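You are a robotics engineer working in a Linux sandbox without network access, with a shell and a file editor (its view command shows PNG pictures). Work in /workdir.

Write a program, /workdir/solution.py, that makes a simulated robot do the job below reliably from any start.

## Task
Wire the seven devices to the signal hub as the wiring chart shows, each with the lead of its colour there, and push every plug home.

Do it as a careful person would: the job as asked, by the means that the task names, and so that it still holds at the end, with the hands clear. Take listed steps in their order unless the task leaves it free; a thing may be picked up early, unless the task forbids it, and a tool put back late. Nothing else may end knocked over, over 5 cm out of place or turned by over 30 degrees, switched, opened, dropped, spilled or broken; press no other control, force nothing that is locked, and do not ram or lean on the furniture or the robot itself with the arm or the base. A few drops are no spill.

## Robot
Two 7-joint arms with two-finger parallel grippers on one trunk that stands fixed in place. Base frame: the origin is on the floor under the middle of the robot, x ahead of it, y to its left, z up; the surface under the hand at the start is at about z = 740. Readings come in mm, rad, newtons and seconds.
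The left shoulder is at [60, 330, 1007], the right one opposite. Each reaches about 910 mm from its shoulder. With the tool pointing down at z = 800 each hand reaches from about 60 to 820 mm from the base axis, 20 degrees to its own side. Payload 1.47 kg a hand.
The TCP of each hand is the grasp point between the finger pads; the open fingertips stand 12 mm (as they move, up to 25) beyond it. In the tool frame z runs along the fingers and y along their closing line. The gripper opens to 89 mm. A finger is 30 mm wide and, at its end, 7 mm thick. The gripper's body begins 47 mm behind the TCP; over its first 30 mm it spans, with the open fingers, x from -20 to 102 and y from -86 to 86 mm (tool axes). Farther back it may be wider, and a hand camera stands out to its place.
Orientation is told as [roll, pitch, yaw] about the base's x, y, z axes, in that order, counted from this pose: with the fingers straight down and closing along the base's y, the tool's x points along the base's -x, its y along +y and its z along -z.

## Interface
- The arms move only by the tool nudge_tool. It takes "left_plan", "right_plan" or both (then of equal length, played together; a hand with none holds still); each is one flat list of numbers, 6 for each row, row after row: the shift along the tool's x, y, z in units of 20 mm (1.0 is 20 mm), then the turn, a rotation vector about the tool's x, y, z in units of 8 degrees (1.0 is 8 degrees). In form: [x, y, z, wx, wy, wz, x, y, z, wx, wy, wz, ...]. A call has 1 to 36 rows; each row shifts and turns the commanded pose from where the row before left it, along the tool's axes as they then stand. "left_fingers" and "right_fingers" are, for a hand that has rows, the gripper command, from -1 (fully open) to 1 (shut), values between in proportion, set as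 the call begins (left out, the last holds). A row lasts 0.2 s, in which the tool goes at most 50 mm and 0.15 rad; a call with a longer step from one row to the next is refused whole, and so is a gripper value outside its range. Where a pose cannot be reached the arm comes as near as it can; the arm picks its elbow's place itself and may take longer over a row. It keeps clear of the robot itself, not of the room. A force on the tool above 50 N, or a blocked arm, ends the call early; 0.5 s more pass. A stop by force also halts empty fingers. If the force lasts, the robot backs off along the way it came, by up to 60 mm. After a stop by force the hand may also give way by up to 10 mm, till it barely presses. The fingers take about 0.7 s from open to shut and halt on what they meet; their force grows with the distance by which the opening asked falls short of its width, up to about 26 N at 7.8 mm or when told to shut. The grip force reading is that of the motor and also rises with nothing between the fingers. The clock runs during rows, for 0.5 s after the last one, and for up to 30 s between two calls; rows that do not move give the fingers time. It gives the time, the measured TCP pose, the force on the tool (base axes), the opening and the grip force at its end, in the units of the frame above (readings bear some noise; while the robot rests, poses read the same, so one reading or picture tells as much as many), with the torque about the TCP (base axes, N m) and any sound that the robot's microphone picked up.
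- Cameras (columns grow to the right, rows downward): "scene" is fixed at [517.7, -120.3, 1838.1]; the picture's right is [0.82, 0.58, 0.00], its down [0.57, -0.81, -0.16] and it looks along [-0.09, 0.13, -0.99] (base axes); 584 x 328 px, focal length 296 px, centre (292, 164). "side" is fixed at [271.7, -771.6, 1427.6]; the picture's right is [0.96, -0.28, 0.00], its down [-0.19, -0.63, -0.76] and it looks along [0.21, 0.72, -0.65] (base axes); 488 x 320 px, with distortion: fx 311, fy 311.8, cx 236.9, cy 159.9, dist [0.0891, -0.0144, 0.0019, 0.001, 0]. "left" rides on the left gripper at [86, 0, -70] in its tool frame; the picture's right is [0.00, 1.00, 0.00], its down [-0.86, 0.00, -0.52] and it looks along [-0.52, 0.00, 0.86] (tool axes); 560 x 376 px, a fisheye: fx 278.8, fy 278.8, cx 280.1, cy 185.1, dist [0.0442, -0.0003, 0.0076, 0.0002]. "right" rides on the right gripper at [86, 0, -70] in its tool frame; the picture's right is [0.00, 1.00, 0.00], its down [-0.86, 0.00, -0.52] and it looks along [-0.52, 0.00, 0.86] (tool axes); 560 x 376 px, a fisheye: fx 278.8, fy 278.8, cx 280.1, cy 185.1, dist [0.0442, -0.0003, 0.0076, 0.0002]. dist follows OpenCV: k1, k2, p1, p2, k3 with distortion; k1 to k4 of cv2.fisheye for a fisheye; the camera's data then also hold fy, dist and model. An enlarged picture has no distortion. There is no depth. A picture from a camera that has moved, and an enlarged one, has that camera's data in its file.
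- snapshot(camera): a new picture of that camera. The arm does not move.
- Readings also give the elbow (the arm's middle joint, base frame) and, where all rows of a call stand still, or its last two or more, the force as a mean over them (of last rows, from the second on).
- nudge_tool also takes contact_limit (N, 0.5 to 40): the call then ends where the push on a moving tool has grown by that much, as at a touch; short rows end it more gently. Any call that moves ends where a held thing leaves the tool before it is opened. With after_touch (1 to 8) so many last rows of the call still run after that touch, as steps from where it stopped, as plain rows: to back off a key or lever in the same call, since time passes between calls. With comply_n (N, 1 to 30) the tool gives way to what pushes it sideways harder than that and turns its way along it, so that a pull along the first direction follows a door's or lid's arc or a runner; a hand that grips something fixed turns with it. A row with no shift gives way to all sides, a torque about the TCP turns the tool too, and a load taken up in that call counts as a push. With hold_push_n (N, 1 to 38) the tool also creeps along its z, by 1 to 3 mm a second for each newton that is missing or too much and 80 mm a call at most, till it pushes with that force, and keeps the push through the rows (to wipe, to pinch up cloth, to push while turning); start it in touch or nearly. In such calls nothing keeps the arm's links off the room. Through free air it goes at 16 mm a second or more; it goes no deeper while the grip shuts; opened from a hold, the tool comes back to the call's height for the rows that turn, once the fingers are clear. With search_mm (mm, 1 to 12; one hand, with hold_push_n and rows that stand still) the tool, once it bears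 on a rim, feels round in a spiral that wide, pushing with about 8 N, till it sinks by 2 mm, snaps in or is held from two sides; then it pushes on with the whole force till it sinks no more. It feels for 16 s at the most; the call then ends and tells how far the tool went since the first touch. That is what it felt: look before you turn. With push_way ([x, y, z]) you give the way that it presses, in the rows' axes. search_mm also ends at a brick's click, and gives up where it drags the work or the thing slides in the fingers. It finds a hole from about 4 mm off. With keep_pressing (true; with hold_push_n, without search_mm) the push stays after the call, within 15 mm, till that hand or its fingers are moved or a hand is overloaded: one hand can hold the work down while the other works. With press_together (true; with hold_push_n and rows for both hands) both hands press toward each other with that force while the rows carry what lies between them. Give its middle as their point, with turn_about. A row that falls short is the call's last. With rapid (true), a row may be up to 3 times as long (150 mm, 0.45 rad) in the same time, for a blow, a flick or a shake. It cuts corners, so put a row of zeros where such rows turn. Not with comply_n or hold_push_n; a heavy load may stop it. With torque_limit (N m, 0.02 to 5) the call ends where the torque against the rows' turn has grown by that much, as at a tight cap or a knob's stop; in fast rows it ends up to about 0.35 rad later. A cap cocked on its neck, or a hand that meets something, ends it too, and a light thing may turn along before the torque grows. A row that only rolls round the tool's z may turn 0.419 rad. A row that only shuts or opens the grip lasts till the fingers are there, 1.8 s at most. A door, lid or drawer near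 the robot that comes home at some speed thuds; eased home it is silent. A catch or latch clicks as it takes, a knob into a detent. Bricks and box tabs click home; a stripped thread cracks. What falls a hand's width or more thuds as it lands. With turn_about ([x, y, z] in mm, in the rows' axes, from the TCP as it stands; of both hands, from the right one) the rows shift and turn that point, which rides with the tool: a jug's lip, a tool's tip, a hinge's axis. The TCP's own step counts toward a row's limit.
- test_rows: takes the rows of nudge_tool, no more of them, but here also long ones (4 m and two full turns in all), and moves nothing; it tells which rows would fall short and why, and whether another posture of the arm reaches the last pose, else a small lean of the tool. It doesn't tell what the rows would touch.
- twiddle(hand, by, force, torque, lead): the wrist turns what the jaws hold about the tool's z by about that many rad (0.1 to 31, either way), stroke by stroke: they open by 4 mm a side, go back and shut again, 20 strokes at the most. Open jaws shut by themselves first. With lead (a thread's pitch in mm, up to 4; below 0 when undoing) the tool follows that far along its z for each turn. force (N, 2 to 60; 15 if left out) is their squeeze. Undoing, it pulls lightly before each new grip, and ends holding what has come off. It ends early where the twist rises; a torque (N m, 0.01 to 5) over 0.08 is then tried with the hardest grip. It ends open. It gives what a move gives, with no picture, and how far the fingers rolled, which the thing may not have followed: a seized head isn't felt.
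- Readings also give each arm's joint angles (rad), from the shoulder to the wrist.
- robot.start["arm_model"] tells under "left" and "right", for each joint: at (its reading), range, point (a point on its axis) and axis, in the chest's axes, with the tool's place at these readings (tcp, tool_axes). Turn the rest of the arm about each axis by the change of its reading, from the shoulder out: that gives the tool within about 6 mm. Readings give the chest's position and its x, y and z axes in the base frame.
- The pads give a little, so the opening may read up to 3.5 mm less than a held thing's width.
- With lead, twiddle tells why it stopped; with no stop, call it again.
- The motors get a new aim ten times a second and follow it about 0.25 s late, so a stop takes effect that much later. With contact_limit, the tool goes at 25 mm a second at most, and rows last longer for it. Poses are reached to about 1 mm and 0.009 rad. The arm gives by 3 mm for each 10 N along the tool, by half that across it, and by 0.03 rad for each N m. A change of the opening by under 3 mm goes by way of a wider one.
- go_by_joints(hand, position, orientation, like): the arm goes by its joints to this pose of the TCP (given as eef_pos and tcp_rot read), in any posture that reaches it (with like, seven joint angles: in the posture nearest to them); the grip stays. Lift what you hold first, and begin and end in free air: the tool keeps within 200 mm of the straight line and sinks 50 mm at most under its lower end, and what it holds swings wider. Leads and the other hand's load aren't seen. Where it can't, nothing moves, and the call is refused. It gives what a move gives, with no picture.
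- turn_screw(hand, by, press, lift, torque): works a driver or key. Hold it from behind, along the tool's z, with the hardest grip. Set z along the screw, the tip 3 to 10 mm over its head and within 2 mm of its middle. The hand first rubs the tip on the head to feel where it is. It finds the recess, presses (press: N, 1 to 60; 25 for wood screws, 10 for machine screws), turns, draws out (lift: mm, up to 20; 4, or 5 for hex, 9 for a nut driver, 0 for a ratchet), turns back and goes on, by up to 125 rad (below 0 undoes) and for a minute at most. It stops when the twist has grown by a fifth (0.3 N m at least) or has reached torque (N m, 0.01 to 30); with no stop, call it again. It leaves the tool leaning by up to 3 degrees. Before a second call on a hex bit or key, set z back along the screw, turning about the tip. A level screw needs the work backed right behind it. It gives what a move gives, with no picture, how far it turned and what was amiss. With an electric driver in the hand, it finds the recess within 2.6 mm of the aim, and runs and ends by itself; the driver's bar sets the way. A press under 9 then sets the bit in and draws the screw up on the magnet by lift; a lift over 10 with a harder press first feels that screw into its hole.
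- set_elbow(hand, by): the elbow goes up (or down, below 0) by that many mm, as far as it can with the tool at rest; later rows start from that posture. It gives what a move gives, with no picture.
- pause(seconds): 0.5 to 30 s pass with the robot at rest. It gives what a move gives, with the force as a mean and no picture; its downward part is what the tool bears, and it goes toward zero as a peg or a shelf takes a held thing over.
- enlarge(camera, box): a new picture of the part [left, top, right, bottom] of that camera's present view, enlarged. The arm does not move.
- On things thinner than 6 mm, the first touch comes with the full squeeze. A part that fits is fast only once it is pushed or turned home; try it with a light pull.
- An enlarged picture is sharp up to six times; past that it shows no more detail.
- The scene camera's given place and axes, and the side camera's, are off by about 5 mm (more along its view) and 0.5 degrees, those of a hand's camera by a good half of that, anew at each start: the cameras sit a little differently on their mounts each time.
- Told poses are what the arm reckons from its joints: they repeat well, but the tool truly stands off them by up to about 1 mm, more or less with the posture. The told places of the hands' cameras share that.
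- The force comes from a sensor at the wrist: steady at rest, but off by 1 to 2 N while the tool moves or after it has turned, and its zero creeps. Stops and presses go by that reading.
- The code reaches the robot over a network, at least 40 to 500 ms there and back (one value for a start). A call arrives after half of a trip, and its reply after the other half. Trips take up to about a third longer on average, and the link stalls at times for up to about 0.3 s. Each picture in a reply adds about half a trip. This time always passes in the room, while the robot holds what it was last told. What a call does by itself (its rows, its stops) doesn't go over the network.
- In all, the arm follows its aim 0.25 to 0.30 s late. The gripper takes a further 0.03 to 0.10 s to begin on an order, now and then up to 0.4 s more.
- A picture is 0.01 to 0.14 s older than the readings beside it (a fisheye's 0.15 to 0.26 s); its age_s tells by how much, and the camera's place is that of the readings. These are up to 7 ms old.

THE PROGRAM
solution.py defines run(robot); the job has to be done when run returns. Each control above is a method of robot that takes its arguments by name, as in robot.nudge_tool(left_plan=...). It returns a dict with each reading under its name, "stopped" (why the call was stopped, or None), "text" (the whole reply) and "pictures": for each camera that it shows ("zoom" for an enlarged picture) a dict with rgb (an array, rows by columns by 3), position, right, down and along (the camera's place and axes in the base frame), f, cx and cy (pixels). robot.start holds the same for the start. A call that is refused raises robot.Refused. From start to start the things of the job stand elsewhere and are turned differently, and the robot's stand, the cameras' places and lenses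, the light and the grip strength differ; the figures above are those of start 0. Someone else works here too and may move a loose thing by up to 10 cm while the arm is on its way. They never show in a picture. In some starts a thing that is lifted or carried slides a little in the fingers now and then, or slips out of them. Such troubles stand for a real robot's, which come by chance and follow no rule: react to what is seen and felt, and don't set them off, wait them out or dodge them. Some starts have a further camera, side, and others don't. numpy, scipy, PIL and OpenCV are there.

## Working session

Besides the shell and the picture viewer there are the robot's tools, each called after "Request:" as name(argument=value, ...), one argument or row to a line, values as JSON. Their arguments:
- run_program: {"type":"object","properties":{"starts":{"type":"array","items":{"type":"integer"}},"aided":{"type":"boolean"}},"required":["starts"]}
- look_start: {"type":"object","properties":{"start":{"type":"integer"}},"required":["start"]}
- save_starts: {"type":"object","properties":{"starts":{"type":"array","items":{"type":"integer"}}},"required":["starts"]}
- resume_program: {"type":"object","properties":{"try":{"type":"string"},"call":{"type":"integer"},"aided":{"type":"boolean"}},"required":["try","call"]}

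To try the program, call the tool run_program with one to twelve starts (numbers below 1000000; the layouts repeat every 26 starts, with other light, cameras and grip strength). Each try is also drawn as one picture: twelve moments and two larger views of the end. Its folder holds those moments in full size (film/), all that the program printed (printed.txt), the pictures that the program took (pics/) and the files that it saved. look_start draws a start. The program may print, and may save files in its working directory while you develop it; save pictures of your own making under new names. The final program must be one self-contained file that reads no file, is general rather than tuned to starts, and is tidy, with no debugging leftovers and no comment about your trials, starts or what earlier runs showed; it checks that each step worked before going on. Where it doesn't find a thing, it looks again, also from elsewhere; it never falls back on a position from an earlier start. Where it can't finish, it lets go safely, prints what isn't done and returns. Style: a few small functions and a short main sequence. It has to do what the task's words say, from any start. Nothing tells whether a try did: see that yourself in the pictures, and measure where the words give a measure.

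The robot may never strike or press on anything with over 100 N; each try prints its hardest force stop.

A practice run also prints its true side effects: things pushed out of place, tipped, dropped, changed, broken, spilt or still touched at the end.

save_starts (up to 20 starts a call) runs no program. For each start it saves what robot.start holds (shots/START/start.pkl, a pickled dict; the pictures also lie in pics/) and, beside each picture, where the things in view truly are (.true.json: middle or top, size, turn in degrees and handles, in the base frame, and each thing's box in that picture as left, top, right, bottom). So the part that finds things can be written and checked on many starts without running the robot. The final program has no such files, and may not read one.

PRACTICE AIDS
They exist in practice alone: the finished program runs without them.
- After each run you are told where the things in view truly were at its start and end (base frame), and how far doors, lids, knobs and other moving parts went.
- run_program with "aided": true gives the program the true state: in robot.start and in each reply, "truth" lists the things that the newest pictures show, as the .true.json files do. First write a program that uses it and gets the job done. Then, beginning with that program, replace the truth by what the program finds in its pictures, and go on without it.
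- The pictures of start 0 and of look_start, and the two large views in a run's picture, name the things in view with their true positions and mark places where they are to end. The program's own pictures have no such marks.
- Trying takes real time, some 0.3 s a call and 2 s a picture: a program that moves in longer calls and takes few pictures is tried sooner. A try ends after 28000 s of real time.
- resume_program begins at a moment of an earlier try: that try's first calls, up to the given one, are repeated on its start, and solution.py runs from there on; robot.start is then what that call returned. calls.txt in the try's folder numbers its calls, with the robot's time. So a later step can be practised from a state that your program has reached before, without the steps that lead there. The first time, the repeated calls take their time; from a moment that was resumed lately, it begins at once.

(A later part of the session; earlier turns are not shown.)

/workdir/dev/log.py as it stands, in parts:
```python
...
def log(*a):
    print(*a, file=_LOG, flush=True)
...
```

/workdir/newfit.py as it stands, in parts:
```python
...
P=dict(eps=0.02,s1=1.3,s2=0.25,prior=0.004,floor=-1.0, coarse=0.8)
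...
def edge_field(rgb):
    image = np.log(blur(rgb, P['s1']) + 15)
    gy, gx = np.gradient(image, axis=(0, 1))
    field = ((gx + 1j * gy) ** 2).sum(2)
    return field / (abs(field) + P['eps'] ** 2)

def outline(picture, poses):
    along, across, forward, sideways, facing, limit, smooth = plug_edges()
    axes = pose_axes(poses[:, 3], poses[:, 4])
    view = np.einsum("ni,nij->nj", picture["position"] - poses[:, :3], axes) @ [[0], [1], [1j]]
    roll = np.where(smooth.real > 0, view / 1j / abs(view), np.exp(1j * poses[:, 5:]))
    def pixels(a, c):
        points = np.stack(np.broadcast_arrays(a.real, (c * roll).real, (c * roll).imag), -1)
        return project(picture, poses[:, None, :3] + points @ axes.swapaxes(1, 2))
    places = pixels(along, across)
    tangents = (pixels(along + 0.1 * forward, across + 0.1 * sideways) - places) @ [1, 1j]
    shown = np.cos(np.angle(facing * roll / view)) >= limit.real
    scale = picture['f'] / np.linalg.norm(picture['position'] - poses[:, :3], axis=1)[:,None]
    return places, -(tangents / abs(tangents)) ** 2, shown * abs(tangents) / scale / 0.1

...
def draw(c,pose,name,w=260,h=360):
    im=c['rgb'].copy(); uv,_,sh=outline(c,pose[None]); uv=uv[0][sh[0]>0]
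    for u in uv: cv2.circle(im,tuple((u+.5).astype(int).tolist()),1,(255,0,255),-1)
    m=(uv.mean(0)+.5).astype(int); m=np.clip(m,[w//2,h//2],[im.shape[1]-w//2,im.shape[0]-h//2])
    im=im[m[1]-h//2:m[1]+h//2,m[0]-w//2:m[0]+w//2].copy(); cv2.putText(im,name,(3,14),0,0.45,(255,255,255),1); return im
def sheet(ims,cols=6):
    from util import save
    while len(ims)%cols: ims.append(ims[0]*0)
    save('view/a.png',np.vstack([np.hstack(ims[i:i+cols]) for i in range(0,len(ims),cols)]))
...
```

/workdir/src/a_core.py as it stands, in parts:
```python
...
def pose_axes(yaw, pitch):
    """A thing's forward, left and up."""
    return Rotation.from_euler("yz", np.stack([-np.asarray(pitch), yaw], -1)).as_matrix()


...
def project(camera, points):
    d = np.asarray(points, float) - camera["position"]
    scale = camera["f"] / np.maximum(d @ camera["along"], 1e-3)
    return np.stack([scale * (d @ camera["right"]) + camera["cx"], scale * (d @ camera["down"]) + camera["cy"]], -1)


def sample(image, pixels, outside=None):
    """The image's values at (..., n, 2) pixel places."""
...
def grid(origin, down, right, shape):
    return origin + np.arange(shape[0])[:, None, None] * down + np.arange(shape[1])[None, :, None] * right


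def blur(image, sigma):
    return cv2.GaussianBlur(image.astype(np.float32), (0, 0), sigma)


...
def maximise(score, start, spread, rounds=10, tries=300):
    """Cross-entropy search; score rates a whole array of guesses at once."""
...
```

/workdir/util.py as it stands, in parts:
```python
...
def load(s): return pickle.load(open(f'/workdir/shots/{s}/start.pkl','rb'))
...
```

```bash
cd /workdir && cat > ring.py <<'E'
from newfit import *
import collections
R=pickle.load(open('/tmp/r1.pkl','rb'))
def ring_fit(camera, centre, r=8.4, w=0.9):
    image = np.log(blur(camera["rgb"].mean(2), 0.7) + 10)
    turn = np.linspace(-0.2, np.pi+0.2, 32)
    spokes = np.cos(turn)[:, None] * Y + np.sin(turn)[:, None] * Z
    def score(centres):
        seen=lambda radius: sample(image, project(camera, centres[:, None] + radius * spokes))
        return np.tanh(3 * np.abs(2 * seen(r) - seen(r-w) - seen(r+w)) - 3 * np.abs(seen(r-w) - seen(r+w))).mean(1)
    return maximise(score, centre, [0.01,2.5,2.5], tries=600)
def ring_fit2(camera, centre, radii=(7.7,9.1)):
    field = edge_field(camera["rgb"]); field = blur(np.dstack([field.real, field.imag]),0.8)
    turn = np.linspace(-0.3, np.pi+0.3, 32)
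    spokes = np.cos(turn)[:, None] * Y + np.sin(turn)[:, None] * Z
    t=np.gradient(project(camera,centre+8.4*spokes)@[1,1j]); n=-(t/abs(t))**2
    def score(centres):
        return np.mean([(sample(field, project(camera, centres[:, None] + r * spokes))@[1,-1j]*n).real.mean(1) for r in radii],0)
    return maximise(score, centre, [0.01,2.5,2.5], tries=600)
D=collections.defaultdict(list); ims=[]
H=[(x,pickle.load(open(x['f'],'rb'))[0]) for x in R if x['kind']=='home']
fit=eval(sys.argv[1]); G=[]
for x,pic in H:
    c,s=fit(pic,x['guess'][:3]+21*X)
    p=x['pose'][:3]+pose_axes(*x['pose'][3:5])@(21*X); sight=p-pic['position']
    gap=c[0]-(p+sight*(c[2]-p[2])/sight[2])[0]
    n=x['f'].split('home')[1][:-4]
    D[x['f'].split('/')[1]].append(f"{n}:{gap:.1f}"); G.append((gap,s))
    if abs(gap-float(sys.argv[2]))>0.8:
        im=pic['rgb'].copy(); turn=np.linspace(0,2*np.pi,24)
        for u in project(pic,c+8.4*(np.cos(turn)[:, None] * Y + np.sin(turn)[:, None] * Z)): cv2.circle(im,tuple((u+.5).astype(int).tolist()),1,(0,255,255),-1)
        ims.append(draw({**pic,'rgb':im},x['pose'],x['f'][5:-4].replace('start','')+' %.1f'%gap))
if len(sys.argv)>3:
    for k,v in D.items(): print(k,' '.join(v))
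print(sys.argv[1],np.percentile(G,[0,2,10,50,90,98,100],axis=0).T.round(2).tolist(),len(ims))
if ims: sheet(ims[:18])
E
for a in "lambda p,c: ring_fit(p,c,8.4,0.9)" "lambda p,c: ring_fit(p,c,8.4,1.4)" "lambda p,c: ring_fit2(p,c,(7.7,9.1))" "lambda p,c: ring_fit2(p,c,(7.9,8.9))" "lambda p,c: ring_fit2(p,c,(8.1,9.3))" "lambda p,c: ring_fit2(p,c,(9.1,))"; do python3 ring.py "$a" 0; done
```

```text
lambda p,c: ring_fit(p,c,8.4,0.9) [[-2.75, -1.06, -0.87, -0.17, 0.31, 1.1, 4.96], [-0.55, 0.38, 0.56, 0.78, 0.91, 0.94, 0.96]] 28
lambda p,c: ring_fit(p,c,8.4,1.4) [[-1.36, -1.04, -0.89, -0.13, 0.51, 1.27, 5.12], [0.43, 0.58, 0.69, 0.82, 0.91, 0.95, 1.0]] 25
lambda p,c: ring_fit2(p,c,(7.7,9.1)) [[-1.04, -0.86, -0.68, 0.02, 0.47, 0.76, 4.82], [0.55, 0.57, 0.67, 0.78, 0.84, 0.87, 0.97]] 10
lambda p,c: ring_fit2(p,c,(7.9,8.9)) [[-0.93, -0.84, -0.55, 0.71, 1.18, 1.44, 3.88], [0.57, 0.58, 0.67, 0.76, 0.84, 0.89, 0.95]] 68
lambda p,c: ring_fit2(p,c,(8.1,9.3)) [[-1.14, -1.09, -0.83, -0.15, 0.56, 0.93, 4.58], [0.55, 0.58, 0.69, 0.8, 0.86, 0.88, 0.96]] 24
lambda p,c: ring_fit2(p,c,(9.1,)) [[-1.38, -1.12, -0.74, 0.3, 0.88, 1.53, 5.15], [0.68, 0.71, 0.83, 0.94, 0.97, 0.97, 0.98]] 36
```

```bash
cd /workdir && python3 ring.py "lambda p,c: ring_fit(p,c,8.4,1.4)" -0.1 v; python3 ring.py "lambda p,c: ring_fit2(p,c,(7.7,9.1))" -0.1 v
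```

```text
017_start16 322:0.5 323:-0.4 324:0.3 325:0.3 326:-0.2 363:0.6 364:-0.4 365:0.2 366:0.2 367:-0.2 398:0.7 399:-0.6 400:0.2 401:0.3 402:0.6 403:0.0 405:-0.7 406:-0.8 407:-0.3 408:-0.3 409:0.0 410:-0.5 411:-1.0 412:-0.2
017_start2 392:0.8 393:-0.4 394:-0.4 395:0.1 396:0.3 397:-0.3 398:-1.1 400:-0.6 401:-1.0 402:-0.8 403:0.8 404:0.5 405:-0.4 406:-0.9 407:-1.4
018_start27 419:0.7 420:-0.2 421:-0.1 422:0.5 423:-0.1 424:-0.2 425:-0.3 427:-0.3 428:-0.8 429:-0.1 430:-0.0 431:0.7 432:-0.5 433:-1.0 434:-0.3
018_start29 404:0.1 405:0.1 406:-0.0 407:0.4 408:-0.1 409:-0.2 410:-0.9 412:-0.3 413:-1.0 414:-0.2 415:0.0 416:0.6 417:-0.4 418:-1.0 419:-0.8
018_start30 385:-0.5 386:0.9 387:-0.2 388:-0.2 389:-0.2 390:-0.1 391:-0.6 393:0.3 394:-0.8 395:-0.4 396:-0.3 397:0.1 398:-0.4 399:-1.1 400:-0.4
018_start31 366:0.5 367:-0.4 368:-0.1 369:0.4 370:0.1 371:-0.1 372:-0.0 374:0.0 375:-1.0 376:-0.9 377:0.0 378:0.2 379:-0.2 380:-0.9 381:-1.0
018_start32 467:5.1 468:-0.0 469:0.1 470:0.2 471:-0.2 472:0.0 473:0.2 475:0.1 476:0.0 477:-0.1 478:0.1 479:0.4 480:-0.4 481:0.1 482:-0.7 513:-0.2 514:0.1 515:0.0 516:0.2 517:0.2 518:0.1 519:0.5 521:-0.0 522:-0.2 523:-0.1 524:-0.1 525:0.4 526:0.1 527:0.2 528:-0.8
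018_start33 606:-0.5 607:-0.5 608:-0.3 609:0.5 610:1.4 611:-0.0 612:-1.0 614:-0.1 615:-0.7 616:-0.4 617:-0.2 618:0.4 619:0.3 620:-0.8 621:1.9 652:-0.2 653:-0.4 654:-0.5 655:0.6 656:1.3 657:0.0 658:-1.0 660:-0.1 661:-0.7 662:-0.3 663:-0.2 664:0.5 665:-0.2 666:-0.8 667:-0.9
lambda p,c: ring_fit(p,c,8.4,1.4) [[-1.36, -1.04, -0.89, -0.13, 0.51, 1.27, 5.12], [0.43, 0.58, 0.69, 0.82, 0.91, 0.95, 1.0]] 24
017_start16 322:0.5 323:-0.2 324:0.1 325:0.2 326:-0.1 363:0.5 364:-0.3 365:0.0 366:0.2 367:-0.1 398:0.5 399:-0.4 400:0.0 401:0.2 402:0.6 403:0.1 405:-0.3 406:-0.4 407:-0.1 408:-0.3 409:-0.1 410:-0.2 411:-0.8 412:0.1
017_start2 392:0.7 393:-0.2 394:-0.2 395:0.1 396:0.1 397:-0.1 398:-0.8 400:-0.2 401:-0.6 402:-0.5 403:0.6 404:0.5 405:-0.3 406:-1.0 407:-0.8
018_start27 419:0.1 420:-0.1 421:-0.0 422:0.4 423:-0.0 424:0.1 425:0.1 427:0.1 428:-0.4 429:0.2 430:0.0 431:0.6 432:-0.1 433:-0.8 434:0.1
018_start29 404:0.3 405:0.2 406:-0.1 407:0.3 408:-0.1 409:0.0 410:0.3 412:-0.1 413:-0.8 414:0.0 415:0.1 416:0.4 417:-0.1 418:-0.8 419:-0.6
018_start30 385:-0.1 386:0.6 387:-0.2 388:-0.1 389:-0.2 390:-0.0 391:-0.2 393:0.4 394:-0.4 395:-0.4 396:-0.0 397:0.2 398:0.8 399:0.2 400:0.0
018_start31 366:0.4 367:-0.2 368:-0.1 369:0.4 370:0.0 371:0.1 372:0.0 374:-0.1 375:-0.7 376:-0.7 377:0.0 378:0.3 379:0.0 380:-0.9 381:-0.7
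018_start32 467:4.8 468:0.2 469:0.0 470:0.5 471:0.1 472:0.2 473:0.3 475:-0.1 476:0.2 477:0.2 478:0.4 479:0.4 480:-0.2 481:-0.4 482:-0.4 513:0.2 514:0.1 515:-0.1 516:0.5 517:0.3 518:0.3 519:0.5 521:0.2 522:0.1 523:0.2 524:0.2 525:0.5 526:0.1 527:0.2 528:-0.5
018_start33 606:0.1 607:-0.3 608:-0.3 609:0.5 610:1.2 611:0.3 612:-0.9 614:-0.1 615:-0.7 616:0.0 617:-0.2 618:0.4 619:0.2 620:-0.8 621:0.4 652:0.1 653:-0.3 654:-0.4 655:0.6 656:1.2 657:0.2 658:-1.0 660:-0.0 661:-0.7 662:0.0 663:-0.2 664:0.4 665:0.4 666:-0.8 667:-0.6
lambda p,c: ring_fit2(p,c,(7.7,9.1)) [[-1.04, -0.86, -0.68, 0.02, 0.47, 0.76, 4.82], [0.55, 0.57, 0.67, 0.78, 0.84, 0.87, 0.97]] 7
```

View /workdir/view/a.png

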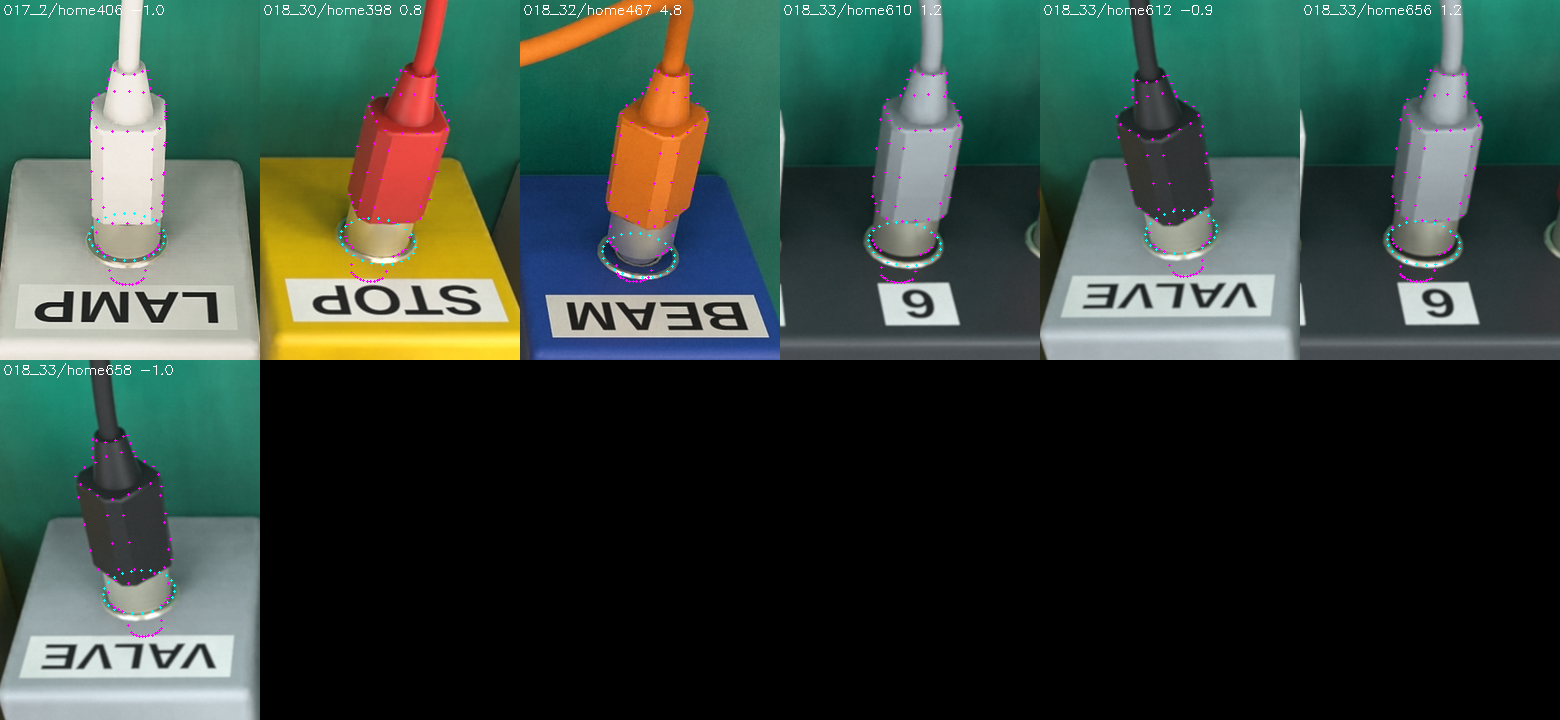

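```bash
cd /workdir && cat > ring2.py <<'E'
from newfit import *
R=pickle.load(open('/tmp/r1.pkl','rb'))
H=[(x,pickle.load(open(x['f'],'rb'))[0]) for x in R if x['kind']=='home' and x['s']>0.4]
def field_of(pic,s1,eps):
    P['s1'],P['eps']=s1,eps; f=edge_field(pic['rgb']); return np.dstack([f.real,f.imag]).astype(np.float32)
def ring(camera, field, centre, radii, ext):
    turn = np.linspace(-ext, np.pi+ext, 40)
    spokes = np.cos(turn)[:, None] * Y + np.sin(turn)[:, None] * Z
    t=np.gradient(project(camera,centre+8.4*spokes)@[1,1j]); n=-(t/abs(t))**2
    C=grid(centre+5*Z+4*Y,-0.15*Z,-0.25*Y,(67,33)).reshape(-1,3)
    s=sum(w*(sample(field, project(camera, C[:, None] + r * spokes))@[1,-1j]*n).real.mean(1) for r,w in radii)
    return C[s.argmax()]
names=['start27/home419','start33/home610','start33/home656','start32/home467']
for s1,eps,b in ((1.3,0.02,0.8),(0.8,0.04,0.5),(1.0,0.08,0.3)):
  F=[blur(field_of(p,s1,eps),b) for x,p in H]
  for radii in ([(7.7,1),(9.1,1)],[(7.7,1),(9.1,1),(10.2,-1)],[(9.1,1),(10.2,-1)],[(9.0,1),(10.0,-1)],[(7.8,.5),(8.9,1),(9.9,-1)]):
    for ext in (0.6,):
        G=[];sp=[]
        for (x,pic),f in zip(H,F):
            c=ring(pic,f,x['guess'][:3]+21*X,radii,ext)
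            p=x['pose'][:3]+pose_axes(*x['pose'][3:5])@(21*X); sight=p-pic['position']
            gap=c[0]-(p+sight*(c[2]-p[2])/sight[2])[0]
            (sp if any(n in x['f'] for n in names) else G).append(gap)
        print(s1,eps,radii,ext,np.percentile(G,[0,3,10,50,90,97,100]).round(2).tolist(),'sd %.2f'%np.std(G),np.round(sp,1))
E
python3 ring2.py
```

```text
1.3 0.02 [(7.7, 1), (9.1, 1)] 0.6 [-0.97, -0.87, -0.73, -0.04, 0.38, 0.55, 0.69] sd 0.39 [-0.7  4.8  1.2  1.1]
1.3 0.02 [(7.7, 1), (9.1, 1), (10.2, -1)] 0.6 [-0.95, -0.06, 0.21, 0.75, 1.3, 1.55, 2.66] sd 0.46 [1.6 5.6 2.2 2.2]
1.3 0.02 [(9.1, 1), (10.2, -1)] 0.6 [-1.4, -0.17, 0.25, 0.75, 1.25, 1.46, 2.66] sd 0.47 [1.5 5.6 2.1 2.1]
1.3 0.02 [(9.0, 1), (10.0, -1)] 0.6 [-1.28, 0.01, 0.44, 0.92, 1.36, 1.57, 2.77] sd 0.46 [1.6 5.7 2.2 2.3]
1.3 0.02 [(7.8, 0.5), (8.9, 1), (9.9, -1)] 0.6 [-0.83, 0.17, 0.48, 1.02, 1.48, 1.73, 2.89] sd 0.46 [1.8 5.8 2.4 2.4]
0.8 0.04 [(7.7, 1), (9.1, 1)] 0.6 [-0.96, -0.84, -0.73, -0.05, 0.35, 0.53, 1.64] sd 0.39 [0.5 4.7 1.2 1.1]
0.8 0.04 [(7.7, 1), (9.1, 1), (10.2, -1)] 0.6 [-0.79, -0.62, -0.23, 0.21, 0.73, 1.03, 1.98] sd 0.42 [0.8 5.1 1.4 1.4]
0.8 0.04 [(9.1, 1), (10.2, -1)] 0.6 [-1.1, -0.56, -0.15, 0.39, 0.84, 1.06, 2.32] sd 0.44 [1.2 5.2 1.7 1.7]
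0.8 0.04 [(9.0, 1), (10.0, -1)] 0.6 [-0.99, -0.46, 0.01, 0.54, 1.02, 1.23, 2.43] sd 0.44 [1.3 5.3 2.  1.9]
0.8 0.04 [(7.8, 0.5), (8.9, 1), (9.9, -1)] 0.6 [-0.87, -0.58, 0.09, 0.68, 1.19, 1.34, 2.55] sd 0.47 [1.4 5.4 2.1 2.1]
1.0 0.08 [(7.7, 1), (9.1, 1)] 0.6 [-0.97, -0.88, -0.7, -0.06, 0.34, 0.52, 1.64] sd 0.39 [0.6 4.7 1.1 1.1]
1.0 0.08 [(7.7, 1), (9.1, 1), (10.2, -1)] 0.6 [-0.96, -0.76, -0.37, 0.18, 0.65, 1.0, 1.86] sd 0.43 [0.7 4.9 1.3 1.4]
1.0 0.08 [(9.1, 1), (10.2, -1)] 0.6 [-1.52, -1.08, -0.62, 0.3, 0.8, 0.99, 2.21] sd 0.54 [1.1 5.1 1.7 1.7]
1.0 0.08 [(9.0, 1), (10.0, -1)] 0.6 [-1.4, -0.91, -0.51, 0.47, 0.98, 1.16, 2.32] sd 0.56 [1.3 5.3 1.9 1.9]
1.0 0.08 [(7.8, 0.5), (8.9, 1), (9.9, -1)] 0.6 [-0.93, -0.76, -0.0, 0.69, 1.19, 1.34, 2.55] sd 0.52 [1.4 5.4 2.  2.1]
```

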